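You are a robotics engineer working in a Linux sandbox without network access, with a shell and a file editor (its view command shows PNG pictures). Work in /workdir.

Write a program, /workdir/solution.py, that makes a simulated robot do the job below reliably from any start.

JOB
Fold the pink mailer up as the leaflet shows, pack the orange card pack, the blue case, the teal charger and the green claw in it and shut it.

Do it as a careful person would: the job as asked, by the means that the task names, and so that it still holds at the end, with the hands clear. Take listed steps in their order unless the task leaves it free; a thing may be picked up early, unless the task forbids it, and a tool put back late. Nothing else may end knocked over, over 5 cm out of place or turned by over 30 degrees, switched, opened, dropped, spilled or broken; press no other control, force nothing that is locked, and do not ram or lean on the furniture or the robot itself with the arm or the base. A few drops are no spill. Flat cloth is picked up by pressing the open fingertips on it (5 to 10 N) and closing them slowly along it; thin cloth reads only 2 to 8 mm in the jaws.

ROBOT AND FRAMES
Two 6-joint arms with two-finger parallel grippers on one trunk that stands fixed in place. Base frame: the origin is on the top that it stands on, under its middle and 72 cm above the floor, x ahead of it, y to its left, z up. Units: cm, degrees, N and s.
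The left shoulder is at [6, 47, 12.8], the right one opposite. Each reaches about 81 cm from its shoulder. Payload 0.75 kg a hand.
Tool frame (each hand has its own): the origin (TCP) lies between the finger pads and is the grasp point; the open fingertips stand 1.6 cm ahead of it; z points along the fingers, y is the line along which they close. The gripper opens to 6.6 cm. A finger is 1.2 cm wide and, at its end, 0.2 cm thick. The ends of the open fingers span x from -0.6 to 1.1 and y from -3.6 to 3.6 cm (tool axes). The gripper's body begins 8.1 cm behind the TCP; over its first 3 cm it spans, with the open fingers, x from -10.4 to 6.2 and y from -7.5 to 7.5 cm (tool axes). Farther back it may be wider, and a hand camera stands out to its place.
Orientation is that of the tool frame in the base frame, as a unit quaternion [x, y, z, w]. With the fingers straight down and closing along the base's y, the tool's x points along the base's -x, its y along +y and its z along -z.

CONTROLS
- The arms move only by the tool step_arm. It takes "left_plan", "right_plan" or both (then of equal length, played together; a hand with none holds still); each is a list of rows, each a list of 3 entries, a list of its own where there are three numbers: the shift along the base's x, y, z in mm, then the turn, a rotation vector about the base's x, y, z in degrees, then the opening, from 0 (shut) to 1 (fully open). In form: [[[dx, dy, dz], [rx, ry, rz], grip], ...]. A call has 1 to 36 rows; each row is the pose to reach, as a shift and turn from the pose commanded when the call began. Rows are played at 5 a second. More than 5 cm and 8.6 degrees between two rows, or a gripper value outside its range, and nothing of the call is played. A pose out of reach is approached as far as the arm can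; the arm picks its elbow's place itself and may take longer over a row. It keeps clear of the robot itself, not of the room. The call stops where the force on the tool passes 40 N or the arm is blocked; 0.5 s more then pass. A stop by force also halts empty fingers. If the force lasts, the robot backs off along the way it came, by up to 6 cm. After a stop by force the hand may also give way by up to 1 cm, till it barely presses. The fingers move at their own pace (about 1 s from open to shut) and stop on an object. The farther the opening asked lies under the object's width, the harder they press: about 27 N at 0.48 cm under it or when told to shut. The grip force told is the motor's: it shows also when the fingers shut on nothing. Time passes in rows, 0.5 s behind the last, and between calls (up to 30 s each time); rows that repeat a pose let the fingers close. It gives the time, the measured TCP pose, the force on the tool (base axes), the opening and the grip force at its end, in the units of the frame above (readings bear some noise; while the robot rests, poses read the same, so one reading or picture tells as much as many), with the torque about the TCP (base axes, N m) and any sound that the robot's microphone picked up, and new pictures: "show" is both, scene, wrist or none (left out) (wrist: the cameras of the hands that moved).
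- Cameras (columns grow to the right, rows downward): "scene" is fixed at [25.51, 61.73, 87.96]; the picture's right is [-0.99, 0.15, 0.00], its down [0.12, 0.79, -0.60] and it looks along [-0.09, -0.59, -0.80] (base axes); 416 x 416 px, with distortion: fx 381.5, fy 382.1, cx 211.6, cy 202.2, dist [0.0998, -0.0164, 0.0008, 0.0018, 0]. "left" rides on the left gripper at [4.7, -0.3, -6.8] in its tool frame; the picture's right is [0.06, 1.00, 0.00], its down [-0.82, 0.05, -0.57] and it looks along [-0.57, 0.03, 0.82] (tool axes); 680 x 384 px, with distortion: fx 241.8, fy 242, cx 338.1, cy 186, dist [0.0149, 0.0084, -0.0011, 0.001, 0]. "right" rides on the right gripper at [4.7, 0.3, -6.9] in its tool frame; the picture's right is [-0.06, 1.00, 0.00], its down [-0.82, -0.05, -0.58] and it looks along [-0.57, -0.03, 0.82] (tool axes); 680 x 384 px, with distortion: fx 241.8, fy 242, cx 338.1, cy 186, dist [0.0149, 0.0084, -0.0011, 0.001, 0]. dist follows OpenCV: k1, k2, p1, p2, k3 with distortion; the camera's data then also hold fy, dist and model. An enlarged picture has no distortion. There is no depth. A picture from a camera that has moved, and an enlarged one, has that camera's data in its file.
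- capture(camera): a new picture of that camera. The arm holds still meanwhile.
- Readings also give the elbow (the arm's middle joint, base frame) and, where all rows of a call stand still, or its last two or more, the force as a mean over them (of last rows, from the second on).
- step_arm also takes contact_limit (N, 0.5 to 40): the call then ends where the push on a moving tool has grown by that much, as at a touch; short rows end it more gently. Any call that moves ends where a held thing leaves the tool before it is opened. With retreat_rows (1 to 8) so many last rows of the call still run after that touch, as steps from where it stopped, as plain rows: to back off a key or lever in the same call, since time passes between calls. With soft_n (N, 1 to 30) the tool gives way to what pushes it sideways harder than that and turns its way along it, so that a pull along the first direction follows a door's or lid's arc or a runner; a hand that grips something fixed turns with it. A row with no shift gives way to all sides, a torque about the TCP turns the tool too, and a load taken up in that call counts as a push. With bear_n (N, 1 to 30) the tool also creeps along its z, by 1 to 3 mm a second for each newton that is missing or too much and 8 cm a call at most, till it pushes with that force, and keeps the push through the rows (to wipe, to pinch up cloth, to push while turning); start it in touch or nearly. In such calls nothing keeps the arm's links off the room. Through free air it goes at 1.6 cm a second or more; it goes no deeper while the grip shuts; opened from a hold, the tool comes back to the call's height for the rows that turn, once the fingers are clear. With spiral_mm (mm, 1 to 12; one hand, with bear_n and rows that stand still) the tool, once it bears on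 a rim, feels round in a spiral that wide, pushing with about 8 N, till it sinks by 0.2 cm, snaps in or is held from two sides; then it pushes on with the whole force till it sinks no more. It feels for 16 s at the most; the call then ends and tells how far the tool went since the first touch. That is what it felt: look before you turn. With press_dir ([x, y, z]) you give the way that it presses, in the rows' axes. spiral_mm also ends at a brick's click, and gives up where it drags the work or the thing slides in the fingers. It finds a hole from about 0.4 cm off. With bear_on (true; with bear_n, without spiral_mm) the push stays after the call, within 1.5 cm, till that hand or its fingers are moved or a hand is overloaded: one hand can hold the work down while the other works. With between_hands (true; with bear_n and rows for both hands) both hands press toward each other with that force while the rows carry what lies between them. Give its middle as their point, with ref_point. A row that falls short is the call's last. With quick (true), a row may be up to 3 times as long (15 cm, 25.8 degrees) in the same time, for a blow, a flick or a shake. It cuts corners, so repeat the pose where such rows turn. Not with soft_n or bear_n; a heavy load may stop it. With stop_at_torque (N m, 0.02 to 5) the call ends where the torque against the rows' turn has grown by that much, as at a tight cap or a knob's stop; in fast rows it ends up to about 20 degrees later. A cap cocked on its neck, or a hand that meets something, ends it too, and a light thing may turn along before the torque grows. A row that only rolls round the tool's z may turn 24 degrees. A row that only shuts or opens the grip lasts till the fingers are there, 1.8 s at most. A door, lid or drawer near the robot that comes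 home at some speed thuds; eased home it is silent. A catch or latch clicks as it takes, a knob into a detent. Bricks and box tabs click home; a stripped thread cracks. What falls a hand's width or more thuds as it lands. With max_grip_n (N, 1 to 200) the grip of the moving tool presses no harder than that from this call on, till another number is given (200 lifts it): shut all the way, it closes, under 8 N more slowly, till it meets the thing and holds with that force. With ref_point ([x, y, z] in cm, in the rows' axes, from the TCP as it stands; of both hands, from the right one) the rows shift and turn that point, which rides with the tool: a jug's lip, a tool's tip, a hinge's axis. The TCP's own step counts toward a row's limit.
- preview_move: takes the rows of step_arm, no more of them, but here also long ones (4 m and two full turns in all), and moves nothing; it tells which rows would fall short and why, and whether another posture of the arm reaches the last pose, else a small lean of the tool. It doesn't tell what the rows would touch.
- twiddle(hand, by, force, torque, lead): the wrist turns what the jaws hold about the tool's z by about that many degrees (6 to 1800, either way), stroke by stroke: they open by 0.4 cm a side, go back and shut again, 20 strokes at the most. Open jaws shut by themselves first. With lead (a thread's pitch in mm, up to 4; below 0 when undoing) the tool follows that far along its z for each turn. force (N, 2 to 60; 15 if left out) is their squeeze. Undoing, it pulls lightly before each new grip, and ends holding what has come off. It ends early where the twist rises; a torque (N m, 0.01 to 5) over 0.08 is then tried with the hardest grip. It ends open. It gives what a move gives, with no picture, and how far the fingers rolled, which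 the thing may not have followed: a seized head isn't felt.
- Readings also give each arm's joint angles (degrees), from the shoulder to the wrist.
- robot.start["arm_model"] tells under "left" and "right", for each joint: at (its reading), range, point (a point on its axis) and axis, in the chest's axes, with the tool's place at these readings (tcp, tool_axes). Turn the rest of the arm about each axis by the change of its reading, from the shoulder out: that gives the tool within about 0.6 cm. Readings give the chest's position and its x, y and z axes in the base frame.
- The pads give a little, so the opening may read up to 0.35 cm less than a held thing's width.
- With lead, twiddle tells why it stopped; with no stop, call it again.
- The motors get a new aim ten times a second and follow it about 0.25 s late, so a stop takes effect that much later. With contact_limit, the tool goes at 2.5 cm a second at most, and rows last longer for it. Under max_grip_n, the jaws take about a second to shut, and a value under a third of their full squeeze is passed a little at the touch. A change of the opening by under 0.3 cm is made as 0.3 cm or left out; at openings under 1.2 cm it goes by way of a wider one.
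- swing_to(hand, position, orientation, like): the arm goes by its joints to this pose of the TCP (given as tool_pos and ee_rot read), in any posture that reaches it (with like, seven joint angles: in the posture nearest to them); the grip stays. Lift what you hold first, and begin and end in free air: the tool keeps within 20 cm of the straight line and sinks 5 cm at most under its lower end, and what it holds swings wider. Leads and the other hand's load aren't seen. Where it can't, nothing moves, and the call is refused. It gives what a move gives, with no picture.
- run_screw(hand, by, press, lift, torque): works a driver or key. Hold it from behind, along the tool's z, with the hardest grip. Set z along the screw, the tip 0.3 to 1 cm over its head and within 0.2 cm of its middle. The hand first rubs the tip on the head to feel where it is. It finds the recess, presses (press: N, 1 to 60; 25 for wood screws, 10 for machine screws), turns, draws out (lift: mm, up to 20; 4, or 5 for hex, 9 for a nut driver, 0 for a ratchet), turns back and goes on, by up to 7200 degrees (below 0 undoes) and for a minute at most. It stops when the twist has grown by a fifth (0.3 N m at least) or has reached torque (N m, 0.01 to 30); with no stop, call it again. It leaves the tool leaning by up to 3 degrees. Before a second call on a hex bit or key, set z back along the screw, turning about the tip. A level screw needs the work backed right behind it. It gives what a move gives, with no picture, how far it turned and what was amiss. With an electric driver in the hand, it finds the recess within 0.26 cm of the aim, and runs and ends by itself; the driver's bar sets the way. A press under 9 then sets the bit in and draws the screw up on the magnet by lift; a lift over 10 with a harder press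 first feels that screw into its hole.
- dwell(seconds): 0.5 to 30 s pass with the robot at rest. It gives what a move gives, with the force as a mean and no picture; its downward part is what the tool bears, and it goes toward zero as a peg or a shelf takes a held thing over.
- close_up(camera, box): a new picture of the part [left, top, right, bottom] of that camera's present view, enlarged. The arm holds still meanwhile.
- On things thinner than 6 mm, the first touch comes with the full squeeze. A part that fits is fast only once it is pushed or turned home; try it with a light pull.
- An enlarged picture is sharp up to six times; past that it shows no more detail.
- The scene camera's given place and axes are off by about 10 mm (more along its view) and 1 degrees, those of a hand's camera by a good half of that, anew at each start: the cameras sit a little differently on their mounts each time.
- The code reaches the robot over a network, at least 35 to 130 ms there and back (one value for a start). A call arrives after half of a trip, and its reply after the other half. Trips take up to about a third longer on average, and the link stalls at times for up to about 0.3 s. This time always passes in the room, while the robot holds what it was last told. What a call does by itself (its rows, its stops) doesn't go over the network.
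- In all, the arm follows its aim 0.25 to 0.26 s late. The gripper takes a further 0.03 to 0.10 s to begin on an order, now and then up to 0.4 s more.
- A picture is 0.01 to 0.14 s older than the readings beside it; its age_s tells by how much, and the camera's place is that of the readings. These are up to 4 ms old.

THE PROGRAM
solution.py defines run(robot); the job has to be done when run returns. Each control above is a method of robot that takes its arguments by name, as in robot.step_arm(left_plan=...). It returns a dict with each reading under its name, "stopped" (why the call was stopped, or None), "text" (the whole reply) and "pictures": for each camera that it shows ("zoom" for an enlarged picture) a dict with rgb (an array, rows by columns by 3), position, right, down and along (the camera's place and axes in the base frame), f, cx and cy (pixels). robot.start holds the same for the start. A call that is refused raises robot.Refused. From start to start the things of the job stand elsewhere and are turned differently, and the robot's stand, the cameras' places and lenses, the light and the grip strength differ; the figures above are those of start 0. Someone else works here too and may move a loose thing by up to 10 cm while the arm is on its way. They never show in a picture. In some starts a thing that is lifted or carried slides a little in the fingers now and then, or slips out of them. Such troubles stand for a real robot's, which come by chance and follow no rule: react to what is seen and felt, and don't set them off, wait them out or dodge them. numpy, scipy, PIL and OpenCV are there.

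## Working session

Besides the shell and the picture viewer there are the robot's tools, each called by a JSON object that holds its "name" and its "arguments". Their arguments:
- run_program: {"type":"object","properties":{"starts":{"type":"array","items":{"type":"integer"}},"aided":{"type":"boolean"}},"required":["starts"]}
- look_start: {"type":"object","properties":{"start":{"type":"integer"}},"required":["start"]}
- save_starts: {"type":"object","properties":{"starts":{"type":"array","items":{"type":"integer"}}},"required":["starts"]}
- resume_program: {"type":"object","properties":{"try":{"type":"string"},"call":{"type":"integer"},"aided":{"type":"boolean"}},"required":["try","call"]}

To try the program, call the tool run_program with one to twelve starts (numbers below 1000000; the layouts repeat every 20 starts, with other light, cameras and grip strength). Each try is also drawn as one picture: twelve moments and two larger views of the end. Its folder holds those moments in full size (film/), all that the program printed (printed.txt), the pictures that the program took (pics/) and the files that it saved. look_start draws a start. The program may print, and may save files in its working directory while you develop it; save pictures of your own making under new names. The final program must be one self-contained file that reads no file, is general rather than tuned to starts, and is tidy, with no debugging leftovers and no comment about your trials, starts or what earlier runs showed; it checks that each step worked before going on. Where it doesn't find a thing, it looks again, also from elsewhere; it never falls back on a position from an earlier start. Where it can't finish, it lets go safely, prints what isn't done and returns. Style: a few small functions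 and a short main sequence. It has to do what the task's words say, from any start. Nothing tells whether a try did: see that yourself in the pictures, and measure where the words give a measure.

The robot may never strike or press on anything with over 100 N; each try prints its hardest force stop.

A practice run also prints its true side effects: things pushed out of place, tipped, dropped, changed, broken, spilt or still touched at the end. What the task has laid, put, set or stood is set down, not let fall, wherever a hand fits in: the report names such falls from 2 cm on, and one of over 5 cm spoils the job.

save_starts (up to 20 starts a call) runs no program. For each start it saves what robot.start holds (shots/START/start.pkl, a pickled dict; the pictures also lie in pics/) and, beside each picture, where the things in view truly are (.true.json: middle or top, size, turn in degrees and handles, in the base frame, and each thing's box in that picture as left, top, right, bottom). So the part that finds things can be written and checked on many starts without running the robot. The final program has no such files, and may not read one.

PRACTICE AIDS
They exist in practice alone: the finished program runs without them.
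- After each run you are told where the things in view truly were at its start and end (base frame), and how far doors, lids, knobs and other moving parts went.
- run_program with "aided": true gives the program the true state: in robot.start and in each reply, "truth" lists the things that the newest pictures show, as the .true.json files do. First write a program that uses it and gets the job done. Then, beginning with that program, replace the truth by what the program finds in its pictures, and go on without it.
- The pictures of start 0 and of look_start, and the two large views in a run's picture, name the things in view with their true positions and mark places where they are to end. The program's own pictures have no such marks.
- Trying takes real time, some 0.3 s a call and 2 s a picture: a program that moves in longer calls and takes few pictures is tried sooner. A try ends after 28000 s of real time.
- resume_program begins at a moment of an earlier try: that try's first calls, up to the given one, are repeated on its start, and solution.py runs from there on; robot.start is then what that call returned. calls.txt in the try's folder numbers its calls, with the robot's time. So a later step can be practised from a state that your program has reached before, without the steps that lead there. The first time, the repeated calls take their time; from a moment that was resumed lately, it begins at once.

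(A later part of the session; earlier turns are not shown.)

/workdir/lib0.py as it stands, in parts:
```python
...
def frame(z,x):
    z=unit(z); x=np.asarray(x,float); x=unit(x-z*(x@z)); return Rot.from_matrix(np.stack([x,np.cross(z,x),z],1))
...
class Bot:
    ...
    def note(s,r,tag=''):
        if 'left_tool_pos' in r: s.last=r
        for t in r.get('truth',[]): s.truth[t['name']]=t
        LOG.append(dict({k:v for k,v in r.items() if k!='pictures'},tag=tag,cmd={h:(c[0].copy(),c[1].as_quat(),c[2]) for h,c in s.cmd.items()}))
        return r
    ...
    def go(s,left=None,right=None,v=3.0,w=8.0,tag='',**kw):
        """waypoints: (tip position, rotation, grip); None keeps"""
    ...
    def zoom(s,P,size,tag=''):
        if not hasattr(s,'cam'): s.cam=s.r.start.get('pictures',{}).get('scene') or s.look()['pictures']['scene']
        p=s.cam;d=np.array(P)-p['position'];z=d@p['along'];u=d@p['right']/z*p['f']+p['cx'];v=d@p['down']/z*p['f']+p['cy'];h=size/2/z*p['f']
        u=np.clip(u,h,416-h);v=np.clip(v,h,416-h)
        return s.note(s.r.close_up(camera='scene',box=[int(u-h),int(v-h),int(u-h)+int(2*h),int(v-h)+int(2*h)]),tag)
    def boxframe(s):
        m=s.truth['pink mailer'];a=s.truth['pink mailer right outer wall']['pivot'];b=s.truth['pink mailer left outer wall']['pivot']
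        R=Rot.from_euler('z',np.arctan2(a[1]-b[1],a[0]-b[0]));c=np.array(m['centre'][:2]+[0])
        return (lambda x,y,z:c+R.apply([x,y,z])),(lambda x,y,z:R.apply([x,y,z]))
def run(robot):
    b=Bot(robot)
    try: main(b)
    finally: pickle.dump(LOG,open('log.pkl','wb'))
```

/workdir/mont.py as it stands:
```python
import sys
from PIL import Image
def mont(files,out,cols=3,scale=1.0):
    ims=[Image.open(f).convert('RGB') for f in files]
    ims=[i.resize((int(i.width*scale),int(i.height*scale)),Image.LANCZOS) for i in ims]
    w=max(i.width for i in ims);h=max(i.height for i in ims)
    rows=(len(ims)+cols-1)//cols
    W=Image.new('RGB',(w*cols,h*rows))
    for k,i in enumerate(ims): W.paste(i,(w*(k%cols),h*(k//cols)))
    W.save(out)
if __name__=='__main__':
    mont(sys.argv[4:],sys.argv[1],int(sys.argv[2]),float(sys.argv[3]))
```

```bash
cd /workdir; cat > show.py <<'EOF'
import sys,glob,pickle,numpy as np
from scipy.spatial.transform import Rotation as Rot
np.set_printoptions(precision=1,suppress=True,linewidth=250)
def last(): return sorted(glob.glob('runs/*'),key=lambda s:int(s[5:].split('_')[0]))[-1]
def f(v): return ' '.join('%.1f'%x for x in v)
def short(n): return ''.join(w[0] for w in n.split()[2:])
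if __name__=='__main__':
    d=last() if sys.argv[1]=='-' else glob.glob('runs/'+sys.argv[1]+'_*')[0]
    what=sys.argv[2]
    for i,r in enumerate(pickle.load(open(d+'/log.pkl','rb'))):
        o=''
        if 'left_tool_pos' in r:
            for h in('left','right'):
                if h[0] in what:
                    R=Rot.from_quat(r[h+'_ee_rot']);c=r['cmd'][h];Rc=Rot.from_quat(c[1])
                    tip=r[h+'_tool_pos']+R.apply([0,0,1.6])
                    o+=f"|{h[0]} {f(tip)} e {f(tip-c[0]-Rc.apply([0,0,1.6]))} a{np.degrees((R*Rc.inv()).magnitude()):.1f} F {' '.join('%.0f'%x for x in r[h+'_wrist_force'])} g{r[h+'_finger_gap']:.2f}"
        if 't' in what and 'truth' in r and (o or 'a' in what):
            o+=' '+' '.join(sorted(f"{short(t['name'])}{t['now']:.0f}" for t in r['truth'] if 'now' in t and abs(t['now'])>.6))
            o+=''.join(f" M{t['centre']}{t['yaw']:.0f},{t['tilt']}" for t in r['truth'] if t['name']=='pink mailer')
        if o: print(i+1,r['tag'],r['stopped'] or '',o)
EOF
python3 show.py - lrt; python3 -c "
import pickle
print(pickle.load(open('runs/005_start10/log.pkl','rb'))[1]['text'])"; python3 mont.py v/a.png 4 1 $(ls runs/005_start10/pics/*zoom*.png | head -4)
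```

```text
1 above  |l 18.5 3.0 14.6 e -0.1 0.5 -0.4 a1.0 F -3 9 -2 g0.00|r 28.0 -28.3 15.5 e 0.2 -0.2 0.5 a0.5 F -2 0 3 g0.00  M[20.0, -2.3, 0.2]107,0
2 low  |l 18.5 2.5 3.2 e -0.0 0.0 0.2 a0.2 F -1 -1 6 g0.00|r 28.0 -28.2 3.6 e 0.1 -0.0 0.6 a0.7 F 2 0 5 g0.00  M[20.0, -2.3, 0.2]107,0
7 z2  |l 18.5 2.5 2.1 e -0.0 0.0 0.1 a0.2 F 1 -2 6 g0.00|r 28.0 -28.2 2.6 e 0.2 -0.0 0.6 a0.6 F 2 0 6 g0.00  M[20.0, -2.3, 0.2]107,0
8 z1  |l 18.5 2.6 1.1 e -0.0 0.1 0.1 a0.1 F 1 -1 5 g0.00|r 28.0 -28.2 1.6 e 0.2 -0.0 0.6 a0.6 F 3 0 6 g0.00  M[20.0, -2.3, 0.2]107,0
9 z0.5  |l 18.5 2.5 0.7 e -0.0 0.0 0.2 a0.1 F 1 -2 7 g0.00|r 28.0 -28.2 1.1 e 0.1 -0.0 0.6 a0.6 F 3 -1 6 g0.00  M[20.0, -2.3, 0.2]107,0
10 z0  |l 18.6 2.4 0.7 e 0.0 -0.1 0.7 a0.7 F 1 -0 16 g0.00|r 27.9 -28.2 0.6 e 0.1 -0.0 0.6 a0.6 F 4 1 6 g0.00  M[20.0, -2.5, 0.2]107,0
11 z-0.5  |l 18.6 2.2 0.7 e 0.1 -0.3 1.2 a1.4 F 1 0 22 g0.00|r 27.9 -28.2 0.5 e 0.1 -0.0 0.5 a0.6 F 2 0 5 g0.00  M[20.0, -2.7, 0.2]107,0
12 z-1  |l 18.7 2.0 0.7 e 0.2 -0.4 1.7 a1.9 F -0 4 23 g0.00|r 27.9 -28.2 0.5 e 0.1 -0.0 0.5 a0.6 F 2 -1 6 g0.00  M[20.1, -2.8, 0.2]107,0
14 x-25  |l 18.7 2.0 0.7 e 0.2 -0.5 1.7 a1.9 F -1 4 25 g0.00|r 27.4 -26.3 0.4 e 0.1 -0.0 0.4 a0.8 F 4 -0 3 g0.00  M[20.1, -2.8, 0.2]107,0
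15 x-24  |l 18.7 2.0 0.7 e 0.2 -0.5 1.7 a2.0 F -1 5 25 g0.00|r 27.0 -25.4 0.3 e 0.1 -0.1 0.3 a0.7 F 4 0 4 g0.00  M[20.1, -2.9, 0.2]107,0
16 x-23.5  |l 18.7 2.0 0.7 e 0.2 -0.5 1.7 a2.0 F -1 5 24 g0.00|r 26.8 -24.9 0.3 e 0.0 -0.1 0.3 a0.8 F 6 -0 1 g0.00  M[20.1, -2.9, 0.2]107,0
17 x-23  |l 18.7 2.0 0.7 e 0.2 -0.5 1.7 a2.0 F -1 5 25 g0.00|r 26.6 -24.4 0.3 e -0.0 -0.1 0.3 a0.7 F 2 -1 2 g0.00  M[20.1, -2.9, 0.2]107,0
19 a5  |l 18.7 2.0 0.7 e 0.2 -0.5 1.7 a2.0 F -2 4 24 g0.00|r 26.3 -24.3 0.6 e -0.3 -0.2 -0.4 a1.9 F 5 1 -9 g0.00  M[20.1, -2.9, 0.2]107,0
21 a10  |l 18.7 2.0 0.7 e 0.2 -0.5 1.7 a2.0 F -1 4 24 g0.00|r 26.1 -24.2 1.5 e -0.5 -0.3 -0.5 a2.2 F 1 -0 -9 g0.00  M[20.1, -2.9, 0.2]107,0
23 a20  |l 18.7 2.0 0.7 e 0.2 -0.5 1.7 a2.2 F -1 5 23 g0.00|r 25.0 -22.0 2.8 e -0.8 -0.4 -0.6 a2.6 F -0 -1 -7 g0.00  M[20.1, -2.9, 0.2]107,0
25 a40  |l 18.7 2.0 0.7 e 0.2 -0.5 1.7 a2.2 F -1 5 24 g0.00|r 25.0 -20.3 5.8 e -0.4 -0.3 -0.6 a2.2 F -1 0 -10 g0.00  M[20.1, -2.9, 0.2]107,0
27 a60  |l 18.7 2.0 0.7 e 0.2 -0.5 1.7 a2.2 F -1 6 23 g0.00|r 24.2 -17.9 8.0 e -0.4 -0.5 -0.7 a2.5 F 1 -0 -8 g0.00  M[20.1, -2.9, 0.2]107,0
29 a80  |l 18.7 2.0 0.7 e 0.2 -0.5 1.7 a2.2 F -0 4 22 g0.00|r 23.2 -14.7 9.1 e -0.4 -0.4 -0.7 a2.2 F -2 -2 -6 g0.00  M[20.1, -2.9, 0.2]107,0
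31 a100  |l 18.7 2.0 0.7 e 0.2 -0.5 1.7 a2.2 F -1 6 24 g0.00|r 22.4 -11.4 9.9 e -0.3 -0.4 0.1 a0.8 F -7 -9 0 g0.00  M[20.1, -2.9, 0.2]107,0
33 off  |l 18.7 2.0 0.7 e 0.2 -0.5 1.7 a2.2 F -1 6 23 g0.00|r 27.6 -27.9 14.6 e -0.3 0.2 -0.4 a2.6 F -0 1 -8 g0.00  M[20.1, -2.9, 0.2]107,0
35 dwell  |l 18.7 2.0 0.7 e 0.2 -0.5 1.7 a2.2 F -1 7 22 g0.00|r 27.7 -28.0 14.8 e -0.1 0.1 -0.2 a2.1 F 4 2 -5 g0.00  M[20.1, -2.9, 0.2]107,0
clock: 5.1
left_tool_pos: [18.41, 2.97, 4.72]
left_ee_rot: [0.588, 0.795, -0.087, 0.116]
left_wrist_force: [-0.7, -1.1, 5.7]
left_ft_torque: [0.26, 0.14, 0.06]
left_finger_gap: 0.0
left_grasp_force: 22.8
left_joint angles: [74.4, 17.2, 0.0, 104.7, -0.5, 41.4, 1.8]
left_elbow: [9.91, 33.01, 39.69]
right_tool_pos: [28.31, -29.28, 4.68]
right_ee_rot: [0.742, -0.547, -0.312, -0.23]
right_wrist_force: [1.8, 0.2, 5.1]
right_ft_torque: [0.09, 0.14, 0.19]
right_finger_gap: 0.0
right_grasp_force: 24.8
right_joint angles: [8.8, 4.5, 0.0, 137.3, 53.8, 61.0, -135.6]
right_elbow: [14.21, -45.68, 42.2]
left joints allow a turn about the tool's z of: [170.0, -170.0]
right joints allow a turn about the tool's z of: [310.0, -40.0]
chest position: [-0.01, 0.01, 12.81]
chest axes: [[1.0, 0.0, 0.0], [0.0, 1.0, 0.0], [0.0, 0.0, 1.0]]
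```

View /workdir/v/a.png

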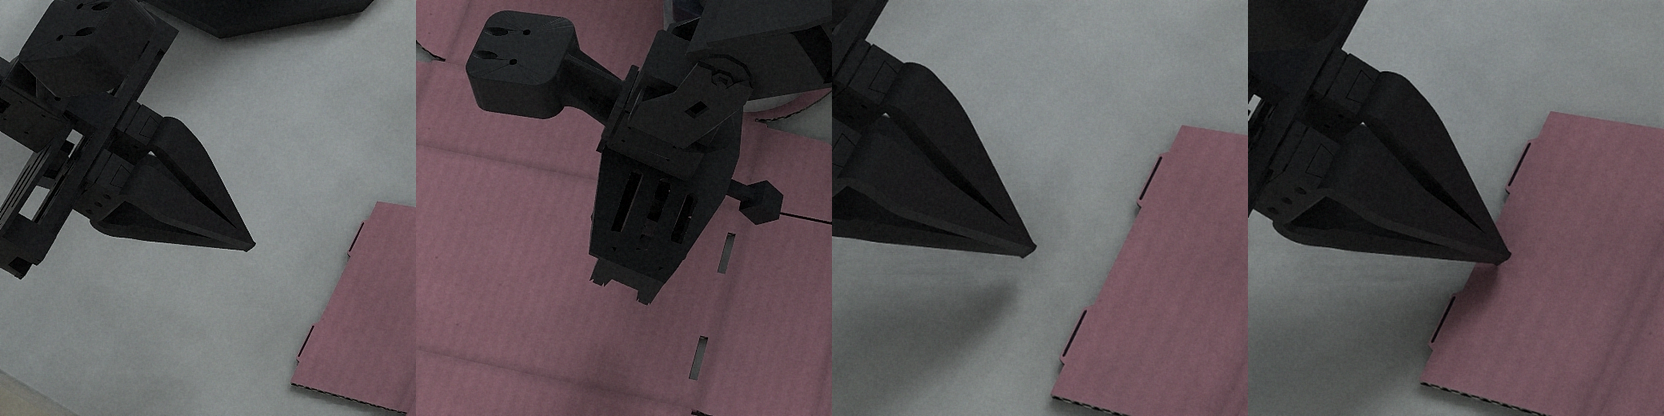

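```bash
cd /workdir; cat > e1.py <<'EOF'
def main(b):
    t0=time.time()
    P,D=b.boxframe()
    RL=frame(D(-.3,0,-1),D(1,0,0)); RR=frame(D(1,0,-1),D(-1,0,-1))
    b.go(left=(P(8,0,15),RL,0),right=(P(-27,0,15),RR,0),tag='above')
    b.go(left=(P(8,0,3),RL,0),right=(P(-27,0,3),RR,0),tag='low')
    for z in (0.5,0,-.3,-.6,-.9):
        b.go(left=(P(8,0,z),RL,0),right=(P(-27,0,z),RR,0),v=.5,tag='z%g'%z)
    P,D=b.boxframe()
    for x in (-25,-24,-23.5,-23):
        b.go(right=(P(x,0,-.6),RR,0),v=.5,tag='x%g'%x)
    b.zoom(P(-24,0,2),15)
    for a in (5,10,20,40,60,80,100):
        t=np.radians(a);r=12 if a<15 else 10
        b.go(right=(P(-10.8-r*np.cos(t),0,r*np.sin(t)),RR,0),v=.7,tag='a%g'%a)
        if a in(10,40,100): b.zoom(P(-14,0,4),35)
    b.go(right=(P(-27,0,15),RR,0),tag='off')
    b.note(b.r.dwell(seconds=10),'dwell')
    print(time.time()-t0)
EOF
cat lib0.py e1.py > solution.py
```

```text
(no output)
```

{"name": "run_program", "arguments": {"starts": [10], "aided": true}}

```text
start 10: the program ran to its end; ended at 36 s after 24 calls; force stops 0; side effects: odds mailer is still touched; picture: runs/006_start10/film.png
truly, at the start (base frame, cm): pink mailer middle [20.0, -2.3, 0.2], turned 107.0 degrees; orange card pack middle [7.5, 32.5, 1.6], turned 94.0 degrees; pink mailer inside top [19.6, -2.4, 0.3], turned 107.0 degrees; blue case middle [16.1, 32.9, 1.6], turned 84.0 degrees; teal charger middle [30.9, 32.7, 1.7], turned 170.0 degrees; green claw middle [23.5, 32.0, 2.4], turned 98.0 degrees; small work board middle [19.0, 32.5, 0.3], turned 90.0 degrees; pink mailer left inner wall middle [26.0, -22.3, 0.2], turned to 0.0 degrees (shut 90.0, open 0.0); pink mailer left wall top middle [25.0, -19.0, 0.2], turned to 0.0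 degrees (shut 90.0, open 0.0); pink mailer right inner wall middle [13.9, 17.7, 0.2], turned to 0.0 degrees (shut 90.0, open 0.0); pink mailer left outer wall middle [24.0, -15.7, 0.2], turned to 0.0 degrees (shut 90.0, open 0.0); pink mailer right front ear middle [25.3, 13.4, 0.2], turned to -0.0 degrees (shut 90.0, open 0.0); pink mailer left front ear middle [33.1, -12.4, 0.2], turned to -0.0 degrees (shut 90.0, open 0.0); pink mailer right wall top middle [14.9, 14.4, 0.2], turned to 0.0 degrees (shut 90.0, open 0.0); pink mailer left back ear middle [14.6, -18.0, 0.2], turned to 0.0 degrees (shut 90.0, open 0.0); pink mailer right outer wall middle [15.9, 11.1, 0.2], turned to 0.0 degrees (shut 90.0, open 0.0)
truly, at the end (base frame, cm): pink mailer middle [20.0, -3.0, 0.2], turned 106.0 degrees; orange card pack middle [7.5, 32.5, 1.6], turned 94.0 degrees; pink mailer inside top [19.6, -3.1, 0.3], turned 106.0 degrees; blue case middle [16.1, 32.9, 1.6], turned 84.0 degrees; teal charger middle [30.9, 32.7, 1.7], turned 170.0 degrees; green claw middle [23.5, 32.0, 2.4], turned 98.0 degrees; pink mailer right outer wall middle [16.1, 10.5, 0.2], turned to 0.0 degrees (shut 90.0, open 0.0); pink mailer right wall top middle [15.1, 13.8, 0.2], turned to -0.0 degrees (shut 90.0, open 0.0); pink mailer right back ear middle [7.0, 7.3, 0.2], turned to 0.0 degrees (shut 90.0, open 0.0); pink mailer right front ear middle [25.5, 12.7, 0.2], turned to 0.0 degrees (shut 90.0, open 0.0); pink mailer right inner wall middle [14.2, 17.1, 0.2], turned to -0.0 degrees (shut 90.0, open 0.0); pink mailer back wall middle [10.6, -5.7, 0.2], turned to 0.0 degrees (shut 90.0, open 0.0); pink mailer front wall middle [29.4, -0.2, 0.2], turned to 0.1 degrees (shut 90.0, open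 0.0); pink mailer left inner wall middle [25.9, -23.0, 0.2], turned to 0.2 degrees (shut 90.0, open 0.0); pink mailer left wall top middle [24.9, -19.7, 0.2], turned to 0.1 degrees (shut 90.0, open 0.0); pink mailer right lid wing middle [-2.2, 3.1, 0.2], turned to 0.0 degrees (shut 90.0, open 0.0)
truly, parts that move: pink mailer left inner wall turns from 90 (shut) to 0 (open) degrees: 0 at the start, 0 to 0.2 on the way, 0.2 at the end; pink mailer left wall top turns from 90 (shut) to 0 (open) degrees: 0 at the start, 0 to 0.1 on the way, 0.1 at the end; pink mailer right inner wall turns from 90 (shut) to 0 (open) degrees: 0 at the start, 0 to 0 on the way, -0 at the end; pink mailer left outer wall turns from 90 (shut) to 0 (open) degrees: 0 at the start, 0 to 0.2 on the way, 0.1 at the end; pink mailer right front ear turns from 90 (shut) to 0 (open) degrees: -0 at the start, -0 to -0 on the way, 0 at the end; pink mailer left front ear turns from 90 (shut) to 0 (open) degrees: -0 at the start, -0 to -0 on the way, -0 at the end; pink mailer right wall top turns from 90 (shut) to 0 (open) degrees: 0 at the start, 0 to 0 on the way, -0 at the end; pink mailer left back ear turns from 90 (shut) to 0 (open) degrees: 0 at the start, 0 to 0 on the way, 0 at the end
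79.43855333328247
```

```bash
cd /workdir; python3 show.py - rt;  python3 mont.py v/a.png 4 1 $(ls runs/006_start10/pics/*zoom*.png | head -4)
```

```text
1 above  |r 28.0 -28.3 15.5 e 0.2 -0.2 0.5 a0.5 F -2 0 3 g0.00  M[20.0, -2.3, 0.2]107,0
2 low  |r 28.0 -28.2 3.6 e 0.1 -0.0 0.6 a0.7 F 2 0 5 g0.00  M[20.0, -2.3, 0.2]107,0
3 z0.5  |r 28.0 -28.2 1.2 e 0.2 -0.0 0.7 a0.7 F 3 1 6 g0.00  M[20.0, -2.3, 0.2]107,0
4 z0  |r 28.0 -28.2 0.6 e 0.1 -0.0 0.6 a0.6 F 3 1 6 g0.00  M[20.0, -2.5, 0.2]107,0
5 z-0.3  |r 28.0 -28.2 0.3 e 0.2 -0.1 0.6 a0.7 F 4 0 6 g0.00  M[20.0, -2.6, 0.2]107,0
6 z-0.6  |r 28.0 -28.2 0.0 e 0.2 -0.0 0.6 a0.7 F 3 -1 6 g0.00  M[20.0, -2.7, 0.2]107,0
7 z-0.9  |r 28.0 -28.2 -0.0 e 0.2 -0.0 0.9 a0.8 F 0 -4 16 g0.00  M[20.1, -2.9, 0.2]107,0
8 x-25  |r 27.8 -27.4 -0.0 e 0.6 -0.5 0.6 a1.1 F 8 -13 14 g0.00  M[20.1, -2.9, 0.2]107,0
9 x-24  |r 27.4 -26.3 -0.0 e 0.5 -0.4 0.6 a0.9 F 6 -9 9 g0.00  M[20.1, -2.9, 0.2]107,0
10 x-23.5  |r 27.2 -25.8 -0.0 e 0.4 -0.3 0.6 a0.9 F 7 -7 8 g0.00  M[20.1, -2.9, 0.2]107,0
11 x-23  |r 27.1 -25.4 0.0 e 0.5 -0.4 0.6 a1.0 F 8 -9 9 g0.00  M[20.1, -2.9, 0.2]107,0
13 a5  |r 26.3 -24.9 0.7 e -0.2 -0.2 -0.3 a1.8 F 6 2 -9 g0.00  M[20.0, -2.9, 0.2]106,0
14 a10  |r 26.0 -24.8 1.6 e -0.5 -0.3 -0.4 a2.3 F -0 0 -9 g0.00  M[20.0, -2.9, 0.2]106,0
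16 a20  |r 25.0 -22.7 2.8 e -0.8 -0.4 -0.6 a2.5 F -0 -2 -8 g0.00  M[20.0, -2.9, 0.2]106,0
17 a40  |r 24.9 -21.0 5.9 e -0.4 -0.4 -0.5 a2.4 F -1 0 -8 g0.00  M[20.0, -2.9, 0.2]106,0
19 a60  |r 24.0 -18.4 8.0 e -0.5 -0.3 -0.7 a2.5 F 0 -0 -8 g0.00  M[20.0, -2.9, 0.2]106,0
20 a80  |r 23.3 -15.3 9.2 e -0.4 -0.4 -0.7 a2.2 F -1 -2 -6 g0.00  M[20.0, -2.9, 0.2]106,0
21 a100  |r 22.4 -12.1 10.0 e -0.3 -0.5 0.1 a0.7 F -7 -9 1 g0.00  M[20.0, -2.9, 0.2]106,0
23 off  |r 27.3 -28.6 14.6 e -0.4 0.2 -0.4 a2.6 F -0 0 -9 g0.00  M[20.0, -2.9, 0.2]106,0
24 dwell  |r 27.5 -28.7 14.9 e -0.2 0.1 -0.1 a2.1 F 4 2 -3 g0.00  M[20.0, -3.0, 0.2]106,0
```

View /workdir/v/a.png

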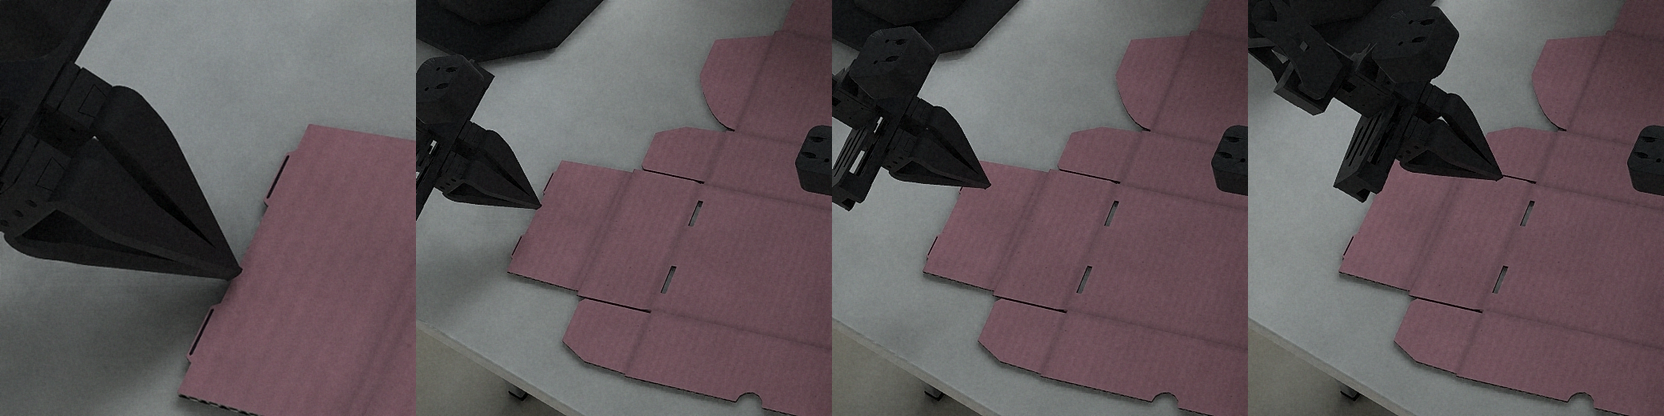

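```bash
cd /workdir
cat > e1.py <<'EOF'
def ang(b,n):
    return b.truth['pink mailer '+n]['now']
def main(b):
    t0=time.time()
    P,D=b.boxframe()
    RL=frame(D(-.3,0,-1),D(1,0,0))
    def pose(var,x,z):
        p,g,thin=var;p=np.radians(p)
        R=frame(D(np.cos(p),0,-np.sin(p)),D(0,1,0) if thin else D(-1,0,-.1))
        return (P(x,0,z)+R.apply([0,g*3.3+.2,0] if thin else [.6,0,0]),R,g)
    V=[(45,1,1),(60,0,1),(80,1,1),(90,0,1)]
    b.go(left=(P(8,0,15),RL,0),right=pose(V[0],-26,15),v=4.5,tag='above')
    b.go(left=[(P(8,0,2),RL,0),(P(8,0,0),RL,0),(P(8,0,-.5),RL,0)],right=pose(V[0],-26,3),tag='low')
    good=[]
    def scoop(var):
        b.go(right=[pose(var,-25.5,2),pose(var,-25.5,0),pose(var,-25.5,-.7),pose(var,-24.5,-.4),pose(var,-23.7,-.3),pose(var,-23,-.3)],tag='push %s'%(var,))
        b.go(right=[pose(var,-23,1),pose(var,-22.8,2)],v=.5,tag='lift')
        return ang(b,'left outer wall')+ang(b,'left inner wall')+ang(b,'left wall top')>3
    for var in V:
        P,D=b.boxframe()
        if scoop(var): good.append(var)
        if var==V[0]: b.zoom(P(-24,0,2),18)
        b.go(right=pose(var,-26,2),tag='back')
    var=good[0]
    for a in (30,60,90):
        P,D=b.boxframe()
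        if ang(b,'left outer wall')<8: scoop(var)
        else: b.go(right=[pose(var,-25.5,2),pose(var,-25.5,.2)])
        b.go(right=[pose(var,-20,1),pose(var,-16.3,1.5)]+[pose(var,-10.8-5.5*np.cos(t),5.5*np.sin(t)) for t in np.radians(np.arange(20,a+1,10))],v=1.5,tag='fold%d'%a)
        if a==90: b.zoom(P(-14,0,4),35)
        b.go(right=[pose(var,-16.3,1.5),pose(var,-26,1)],tag='release')
    b.note(b.r.dwell(seconds=5),'dwell')
    b.zoom(P(-14,0,4),35)
    print(time.time()-t0)
EOF
cat lib0.py e1.py > solution.py
```

```text
(no output)
```

{"name": "run_program", "arguments": {"starts": [10,2,15], "aided": true}}

```text
start 10: the program ran to its end; ended at 52 s after 30 calls; force stops 1, the hardest at 40 N; side effects: none; picture: runs/007_start10/film.png
truly, at the start (base frame, cm): pink mailer middle [20.0, -2.3, 0.2], turned 107.0 degrees; orange card pack middle [7.5, 32.5, 1.6], turned 94.0 degrees; pink mailer inside top [19.6, -2.4, 0.3], turned 107.0 degrees; blue case middle [16.1, 32.9, 1.6], turned 84.0 degrees; teal charger middle [30.9, 32.7, 1.7], turned 170.0 degrees; green claw middle [23.5, 32.0, 2.4], turned 98.0 degrees; small work board middle [19.0, 32.5, 0.3], turned 90.0 degrees; pink mailer left inner wall middle [26.0, -22.3, 0.2], turned to 0.0 degrees (shut 90.0, open 0.0); pink mailer left wall top middle [25.0, -19.0, 0.2], turned to 0.0 degrees (shut 90.0, open 0.0); pink mailer right inner wall middle [13.9, 17.7, 0.2], turned to 0.0 degrees (shut 90.0, open 0.0); pink mailer left outer wall middle [24.0, -15.7, 0.2], turned to 0.0 degrees (shut 90.0, open 0.0); pink mailer right front ear middle [25.3, 13.4, 0.2], turned to -0.0 degrees (shut 90.0, open 0.0); pink mailer left front ear middle [33.1, -12.4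, 0.2], turned to -0.0 degrees (shut 90.0, open 0.0); pink mailer right wall top middle [14.9, 14.4, 0.2], turned to 0.0 degrees (shut 90.0, open 0.0); pink mailer left back ear middle [14.6, -18.0, 0.2], turned to 0.0 degrees (shut 90.0, open 0.0); pink mailer right outer wall middle [15.9, 11.1, 0.2], turned to 0.0 degrees (shut 90.0, open 0.0)
truly, at the end (base frame, cm): pink mailer middle [18.9, 0.4, 0.2], turned 107.0 degrees; orange card pack middle [7.4, 33.0, 1.6], turned 94.0 degrees; pink mailer inside top [18.5, 0.3, 0.3], turned 107.0 degrees; blue case middle [16.1, 33.4, 1.6], turned 84.0 degrees; teal charger middle [30.8, 33.0, 1.7], turned 169.0 degrees; green claw middle [23.4, 32.4, 2.4], turned 97.0 degrees; pink mailer left inner wall middle [24.9, -19.7, 0.3], turned to 0.4 degrees (shut 90.0, open 0.0); pink mailer right outer wall middle [14.9, 13.8, 0.2], turned to 0.1 degrees (shut 90.0, open 0.0); pink mailer left wall top middle [23.9, -16.4, 0.2], turned to 0.4 degrees (shut 90.0, open 0.0); pink mailer front wall middle [28.3, 3.2, 0.2], turned to 0.3 degrees (shut 90.0, open 0.0); pink mailer back wall middle [9.5, -2.5, 0.2], turned to -0.0 degrees (shut 90.0, open 0.0); pink mailer right wall top middle [13.9, 17.1, 0.2], turned to -0.0 degrees (shut 90.0, open 0.0); pink mailer left outer wall middle [22.9, -13.0, 0.2], turned to 0.6 degrees (shut 90.0, open 0.0); pink mailer right front ear middle [24.3, 16.1, 0.2], turned to 0.2 degrees (shut 90.0, open 0.0); pink mailer right back ear middle [5.7, 10.5, 0.2], turned to 0.2 degrees (shut 90.0, open 0.0); pink mailer right inner wall middle [12.9, 20.4, 0.2], turned to -0.1 degrees (shut 90.0, open 0.0)
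truly, parts that move: pink mailer left inner wall turns from 90 (shut) to 0 (open) degrees: 0 at the start, 0 to 4.3 on the way, 0.4 at the end; pink mailer left wall top turns from 90 (shut) to 0 (open) degrees: 0 at the start, 0 to 4.5 on the way, 0.4 at the end; pink mailer right inner wall turns from 90 (shut) to 0 (open) degrees: 0 at the start, -0.1 to 0 on the way, -0.1 at the end; pink mailer left outer wall turns from 90 (shut) to 0 (open) degrees: 0 at the start, 0 to 2.3 on the way, 0.6 at the end; pink mailer right front ear turns from 90 (shut) to 0 (open) degrees: -0 at the start, -0 to 0.2 on the way, 0.2 at the end; pink mailer left front ear turns from 90 (shut) to 0 (open) degrees: -0 at the start, -0 to 0.5 on the way, 0.5 at the end; pink mailer right wall top turns from 90 (shut) to 0 (open) degrees: 0 at the start, 0 to 0 on the way, -0 at the end; pink mailer left back ear turns from 90 (shut) to 0 (open) degrees: 0 at the start, 0 to 0.4 on the way, 0.4 at the end
95.17979001998901

start 2: the program crashed; ended at 0 s after 0 calls; force stops 0; side effects: none; picture: runs/007_start2/film.png
truly, at the start (base frame, cm): pink mailer middle [18.8, -7.7, 0.2], turned 117.0 degrees; orange card pack middle [2.5, 27.5, 1.6], turned 94.0 degrees; pink mailer inside top [18.4, -7.9, 0.3], turned 117.0 degrees; blue case middle [11.1, 27.9, 1.6], turned 84.0 degrees; teal charger middle [25.9, 27.7, 1.7], turned 170.0 degrees; green claw middle [18.5, 27.0, 2.4], turned 98.0 degrees; pink mailer left inner wall middle [28.2, -26.4, 0.2], turned to 0.0 degrees (shut 90.0, open 0.0); small work board middle [14.0, 27.5, 0.3], turned 90.0 degrees; pink mailer left wall top middle [26.7, -23.3, 0.2], turned to 0.0 degrees (shut 90.0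, open 0.0); pink mailer left outer wall middle [25.1, -20.2, 0.2], turned to 0.0 degrees (shut 90.0, open 0.0); pink mailer left front ear middle [33.5, -15.4, 0.2], turned to -0.0 degrees (shut 90.0, open 0.0); pink mailer left back ear middle [16.2, -24.1, 0.2], turned to 0.0 degrees (shut 90.0, open 0.0); pink mailer right front ear middle [21.3, 8.7, 0.2], turned to -0.0 degrees (shut 90.0, open 0.0); pink mailer right inner wall middle [9.3, 10.9, 0.2], turned to 0.0 degrees (shut 90.0, open 0.0); pink mailer left lid wing middle [6.7, -27.4, 0.2], turned to 0.0 degrees (shut 90.0, open 0.0); pink mailer right wall top middle [10.9, 7.9, 0.2], turned to 0.0 degrees (shut 90.0, open 0.0)
truly, at the end (base frame, cm): pink mailer middle [18.8, -7.7, 0.2], turned 117.0 degrees; orange card pack middle [2.5, 27.5, 1.6], turned 94.0 degrees; pink mailer inside top [18.4, -7.9, 0.3], turned 117.0 degrees; blue case middle [11.1, 27.9, 1.6], turned 84.0 degrees; teal charger middle [25.9, 27.7, 1.7], turned 170.0 degrees; green claw middle [18.5, 27.0, 2.4], turned 98.0 degrees; pink mailer left inner wall middle [28.2, -26.4, 0.2], turned to 0.0 degrees (shut 90.0, open 0.0); small work board middle [14.0, 27.5, 0.3], turned 90.0 degrees; pink mailer left wall top middle [26.7, -23.3, 0.2], turned to 0.0 degrees (shut 90.0, open 0.0); pink mailer left outer wall middle [25.1, -20.2, 0.2], turned to 0.0 degrees (shut 90.0, open 0.0); pink mailer left front ear middle [33.5, -15.4, 0.2], turned to -0.0 degrees (shut 90.0, open 0.0); pink mailer left back ear middle [16.2, -24.1, 0.2], turned to 0.0 degrees (shut 90.0, open 0.0); pink mailer right front ear middle [21.3, 8.7, 0.2], turned to -0.0 degrees (shut 90.0, open 0.0); pink mailer right inner wall middle [9.3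, 10.9, 0.2], turned to 0.0 degrees (shut 90.0, open 0.0); pink mailer left lid wing middle [6.7, -27.4, 0.2], turned to 0.0 degrees (shut 90.0, open 0.0); pink mailer right wall top middle [10.9, 7.9, 0.2], turned to 0.0 degrees (shut 90.0, open 0.0)
truly, parts that move: pink mailer left inner wall turns from 90 (shut) to 0 (open) degrees: 0 at the start, 0 to 0 on the way, 0 at the end; pink mailer left wall top turns from 90 (shut) to 0 (open) degrees: 0 at the start, 0 to 0 on the way, 0 at the end; pink mailer left outer wall turns from 90 (shut) to 0 (open) degrees: 0 at the start, 0 to 0 on the way, 0 at the end; pink mailer left front ear turns from 90 (shut) to 0 (open) degrees: -0 at the start, -0 to -0 on the way, -0 at the end; pink mailer left back ear turns from 90 (shut) to 0 (open) degrees: 0 at the start, 0 to 0 on the way, 0 at the end; pink mailer right front ear turns from 90 (shut) to 0 (open) degrees: -0 at the start, -0 to -0 on the way, -0 at the end; pink mailer right inner wall turns from 90 (shut) to 0 (open) degrees: 0 at the start, 0 to 0 on the way, 0 at the end; pink mailer left lid wing turns from 90 (shut) to 0 (open) degrees: 0 at the start, 0 to 0 on the way, 0 at the end
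Traceback (most recent call last):
  File "solution.py", line 67, in run
    try: main(b)
         ~~~~^^^
  File "solution.py", line 73, in main
    P,D=b.boxframe()
        ~~~~~~~~~~^^
  File "solution.py", line 62, in boxframe
    m=s.truth['pink mailer'];a=s.truth['pink mailer right outer wall']['pivot'];b=s.truth['pink mailer left outer wall']['pivot']
                               ~~~~~~~^^^^^^^^^^^^^^^^^^^^^^^^^^^^^^^^
KeyError: 'pink mailer right outer wall'

start 15: the program crashed; ended at 26 s after 15 calls; force stops 4, the hardest at 55 N; side effects: none; picture: runs/007_start15/film.png
truly, at the start (base frame, cm): pink mailer middle [24.5, -4.6, 0.2], turned 83.0 degrees; orange card pack middle [7.5, 32.5, 1.6], turned 94.0 degrees; pink mailer inside top [24.1, -4.6, 0.3], turned 83.0 degrees; blue case middle [16.1, 32.9, 1.6], turned 84.0 degrees; teal charger middle [30.9, 32.7, 1.7], turned 170.0 degrees; green claw middle [23.5, 32.0, 2.4], turned 98.0 degrees; small work board middle [19.0, 32.5, 0.3], turned 90.0 degrees; pink mailer left inner wall middle [22.0, -25.4, 0.2], turned to 0.0 degrees (shut 90.0, open 0.0); pink mailer left front ear middle [32.5, -19.2, 0.2], turned to -0.0 degrees (shut 90.0, open 0.0); pink mailer left wall top middle [22.4, -22.0, 0.2], turned to 0.0 degrees (shut 90.0, open 0.0); pink mailer left outer wall middle [22.8, -18.5, 0.2], turned to 0.0 degrees (shut 90.0, open 0.0); pink mailer right inner wall middle [27.1, 16.1, 0.2], turned to 0.0 degrees (shut 90.0, open 0.0); pink mailer right wall top middle [26.7, 12.7, 0.2], turned to 0.0 degrees (shut 90.0, open 0.0); pink mailer right outer wall middle [26.3, 9.3, 0.2], turned to 0.0 degrees (shut 90.0, open 0.0); pink mailer right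 back ear middle [16.6, 9.9, 0.2], turned to 0.0 degrees (shut 90.0, open 0.0); pink mailer left back ear middle [13.3, -16.8, 0.2], turned to 0.0 degrees (shut 90.0, open 0.0)
truly, at the end (base frame, cm): pink mailer middle [24.7, -4.9, 0.2], turned 83.0 degrees; orange card pack middle [7.5, 32.5, 1.6], turned 94.0 degrees; pink mailer inside top [24.3, -4.9, 0.3], turned 83.0 degrees; blue case middle [16.1, 32.9, 1.6], turned 84.0 degrees; teal charger middle [30.9, 32.7, 1.7], turned 170.0 degrees; green claw middle [23.5, 32.0, 2.4], turned 98.0 degrees; pink mailer left inner wall middle [22.1, -25.7, 0.2], turned to -0.0 degrees (shut 90.0, open 0.0); pink mailer right outer wall middle [26.4, 9.0, 0.2], turned to 0.0 degrees (shut 90.0, open 0.0); pink mailer left wall top middle [22.5, -22.3, 0.2], turned to -0.0 degrees (shut 90.0, open 0.0); pink mailer right wall top middle [26.8, 12.4, 0.2], turned to -0.0 degrees (shut 90.0, open 0.0); pink mailer right back ear middle [16.7, 9.6, 0.2], turned to 0.0 degrees (shut 90.0, open 0.0); pink mailer right front ear middle [35.9, 7.3, 0.2], turned to 0.0 degrees (shut 90.0, open 0.0); pink mailer back wall middle [14.9, -3.7, 0.2], turned to 0.0 degrees (shut 90.0, open 0.0); pink mailer left outer wall middle [23.0, -18.8, 0.2], turned to 0.1 degrees (shut 90.0, open 0.0); pink mailer front wall middle [34.4, -6.1, 0.2], turned to 0.1 degrees (shut 90.0, open 0.0); pink mailer right inner wall middle [27.2, 15.8, 0.2], turned to -0.0 degrees (shut 90.0, open 0.0)
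truly, parts that move: pink mailer left inner wall turns from 90 (shut) to 0 (open) degrees: 0 at the start, 0 to 0 on the way, -0 at the end; pink mailer left front ear turns from 90 (shut) to 0 (open) degrees: -0 at the start, -0 to -0 on the way, -0 at the end; pink mailer left wall top turns from 90 (shut) to 0 (open) degrees: 0 at the start, 0 to 0 on the way, -0 at the end; pink mailer left outer wall turns from 90 (shut) to 0 (open) degrees: 0 at the start, 0 to 0.2 on the way, 0.1 at the end; pink mailer right inner wall turns from 90 (shut) to 0 (open) degrees: 0 at the start, 0 to 0 on the way, -0 at the end; pink mailer right wall top turns from 90 (shut) to 0 (open) degrees: 0 at the start, 0 to 0 on the way, -0 at the end; pink mailer right outer wall turns from 90 (shut) to 0 (open) degrees: 0 at the start, 0 to 0 on the way, 0 at the end; pink mailer right back ear turns from 90 (shut) to 0 (open) degrees: 0 at the start, 0 to 0 on the way, 0 at the end
Traceback (most recent call last):
  File "solution.py", line 67, in run
    try: main(b)
         ~~~~^^^
  File "solution.py", line 92, in main
    var=good[0]
        ~~~~^^^
IndexError: list index out of range
```

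```bash
cd /workdir; ls runs; python3 show.py 007 rt;  python3 mont.py v/a.png 3 1 $(ls runs/00[78]_*/pics/*zoom*.png)
```

```text
002_start1
003_start8
004_start8
005_start10
006_start10
007_start10
007_start15
007_start2
1 above  |r 27.1 -25.1 17.1 e 0.2 -0.3 -0.4 a1.6 F 11 3 2 g6.61  M[20.0, -2.3, 0.2]107,0
2 low  |r 27.0 -24.9 5.9 e 0.2 -0.1 0.5 a0.9 F 1 0 6 g6.61  M[20.0, -2.7, 0.2]107,0
3 push (45, 1, 1)  |r 25.8 -22.6 2.5 e -0.1 -0.2 0.3 a0.5 F -1 -2 3 g6.61  M[20.0, -2.7, 0.2]107,0
4 lift  |r 25.4 -22.6 3.8 e -0.4 -0.4 -0.6 a1.9 F -0 -1 -8 g6.61  M[20.0, -2.7, 0.2]107,0
6 back  |r 26.3 -25.3 4.1 e -0.4 -0.0 -0.4 a1.6 F 5 2 -8 g6.61  M[20.0, -2.7, 0.2]107,0
7 push (60, 0, 1)  |r 26.2 -25.0 0.1 e -0.4 -0.4 0.3 a0.6 F -6 -4 3 g0.00  M[20.0, -2.7, 0.2]107,0
8 lift  |r 25.9 -24.9 1.4 e -0.6 -0.5 -0.7 a1.7 F -1 -1 -10 g0.00  M[20.0, -2.7, 0.2]107,0
9 back  |r 27.3 -27.5 1.8 e -0.1 -0.0 -0.3 a0.9 F 10 4 -6 g0.00  M[20.0, -2.7, 0.2]107,0
10 push (80, 1, 1)  |r 25.6 -22.2 0.5 e 0.0 -0.8 0.2 a0.6 F -6 -14 3 g6.61  M[20.0, -2.7, 0.2]107,0
11 lift  |r 25.1 -21.9 1.8 e -0.4 -0.6 -0.8 a1.5 F 0 -1 -9 g6.61 low1 M[20.0, -2.7, 0.2]107,0
12 back  |r 26.4 -24.2 2.1 e -0.1 0.1 -0.5 a0.6 F 9 8 -4 g6.61 low1 M[20.0, -2.7, 0.2]107,0
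13 push (90, 0, 1)  |r 26.5 -25.5 -0.1 e 0.0 -1.0 0.2 a0.8 F -6 -17 6 g0.00 low1 M[20.0, -2.7, 0.2]107,0
14 lift  |r 26.3 -25.5 1.2 e -0.2 -1.1 -0.8 a1.9 F 2 -6 -9 g0.00 liw4 low2 lwt4 M[20.0, -2.7, 0.2]106,0
15 back  |r 27.2 -27.5 1.8 e -0.2 -0.1 -0.2 a0.9 F 9 9 -3 g0.00 liw1 M[20.0, -2.7, 0.2]106,0
16 push (90, 0, 1)  |r 26.5 -25.5 -0.1 e 0.0 -1.0 0.2 a0.8 F -7 -18 7 g0.00 liw1 M[20.0, -2.7, 0.2]106,0
17 lift  |r 26.2 -25.5 1.2 e -0.1 -1.1 -0.8 a2.0 F 3 -6 -8 g0.00 liw4 low2 lwt4 M[19.9, -2.8, 0.2]106,0
18 fold30 stopped in row 5 (left hand): the force on the tool passed its limit at 40 N (the readings are from after the stop); the commanded pose is now the measured one |r 26.1 -23.3 0.9 e -0.0 0.0 0.0 a0.0 F 5 8 -1 g0.00  M[19.1, 0.2, 0.2]107,0
19 release  |r 27.2 -27.4 0.8 e -0.1 0.1 -0.2 a0.5 F 9 8 -3 g0.00  M[19.1, 0.2, 0.2]107,0
20 push (90, 0, 1)  |r 25.9 -22.2 -0.0 e 0.1 -0.7 0.3 a0.7 F -6 -12 1 g0.00  M[19.1, 0.3, 0.2]107,0
21 lift  |r 25.6 -22.0 1.3 e -0.2 -0.6 -0.7 a0.9 F -1 -1 -8 g0.00 low1 M[19.0, 0.3, 0.2]107,0
22 fold60  |r 23.2 -12.9 5.0 e 0.2 -0.4 0.2 a0.7 F -5 -12 -1 g0.00 low1 M[19.0, 0.3, 0.2]107,0
23 release  |r 26.7 -24.5 0.8 e -0.0 -0.1 -0.2 a0.3 F 8 8 -3 g0.00 low1 M[19.0, 0.3, 0.2]107,0
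24 push (90, 0, 1)  |r 25.8 -22.2 -0.0 e 0.1 -0.7 0.3 a0.8 F -5 -13 1 g0.00  M[19.0, 0.4, 0.2]107,0
25 lift  |r 25.4 -22.0 1.3 e -0.2 -0.7 -0.7 a1.0 F -0 -1 -10 g0.00  M[18.9, 0.4, 0.2]107,0
26 fold90  |r 22.1 -10.2 5.7 e 0.1 -0.4 0.2 a0.9 F -4 -12 -2 g0.00  M[18.9, 0.4, 0.2]107,0
28 release  |r 26.5 -24.3 0.8 e -0.0 0.1 -0.2 a0.4 F 8 9 -3 g0.00  M[18.9, 0.4, 0.2]107,0
29 dwell  |r 26.4 -24.5 0.8 e -0.1 -0.1 -0.2 a0.4 F 6 7 -4 g0.00  M[18.9, 0.4, 0.2]107,0
```

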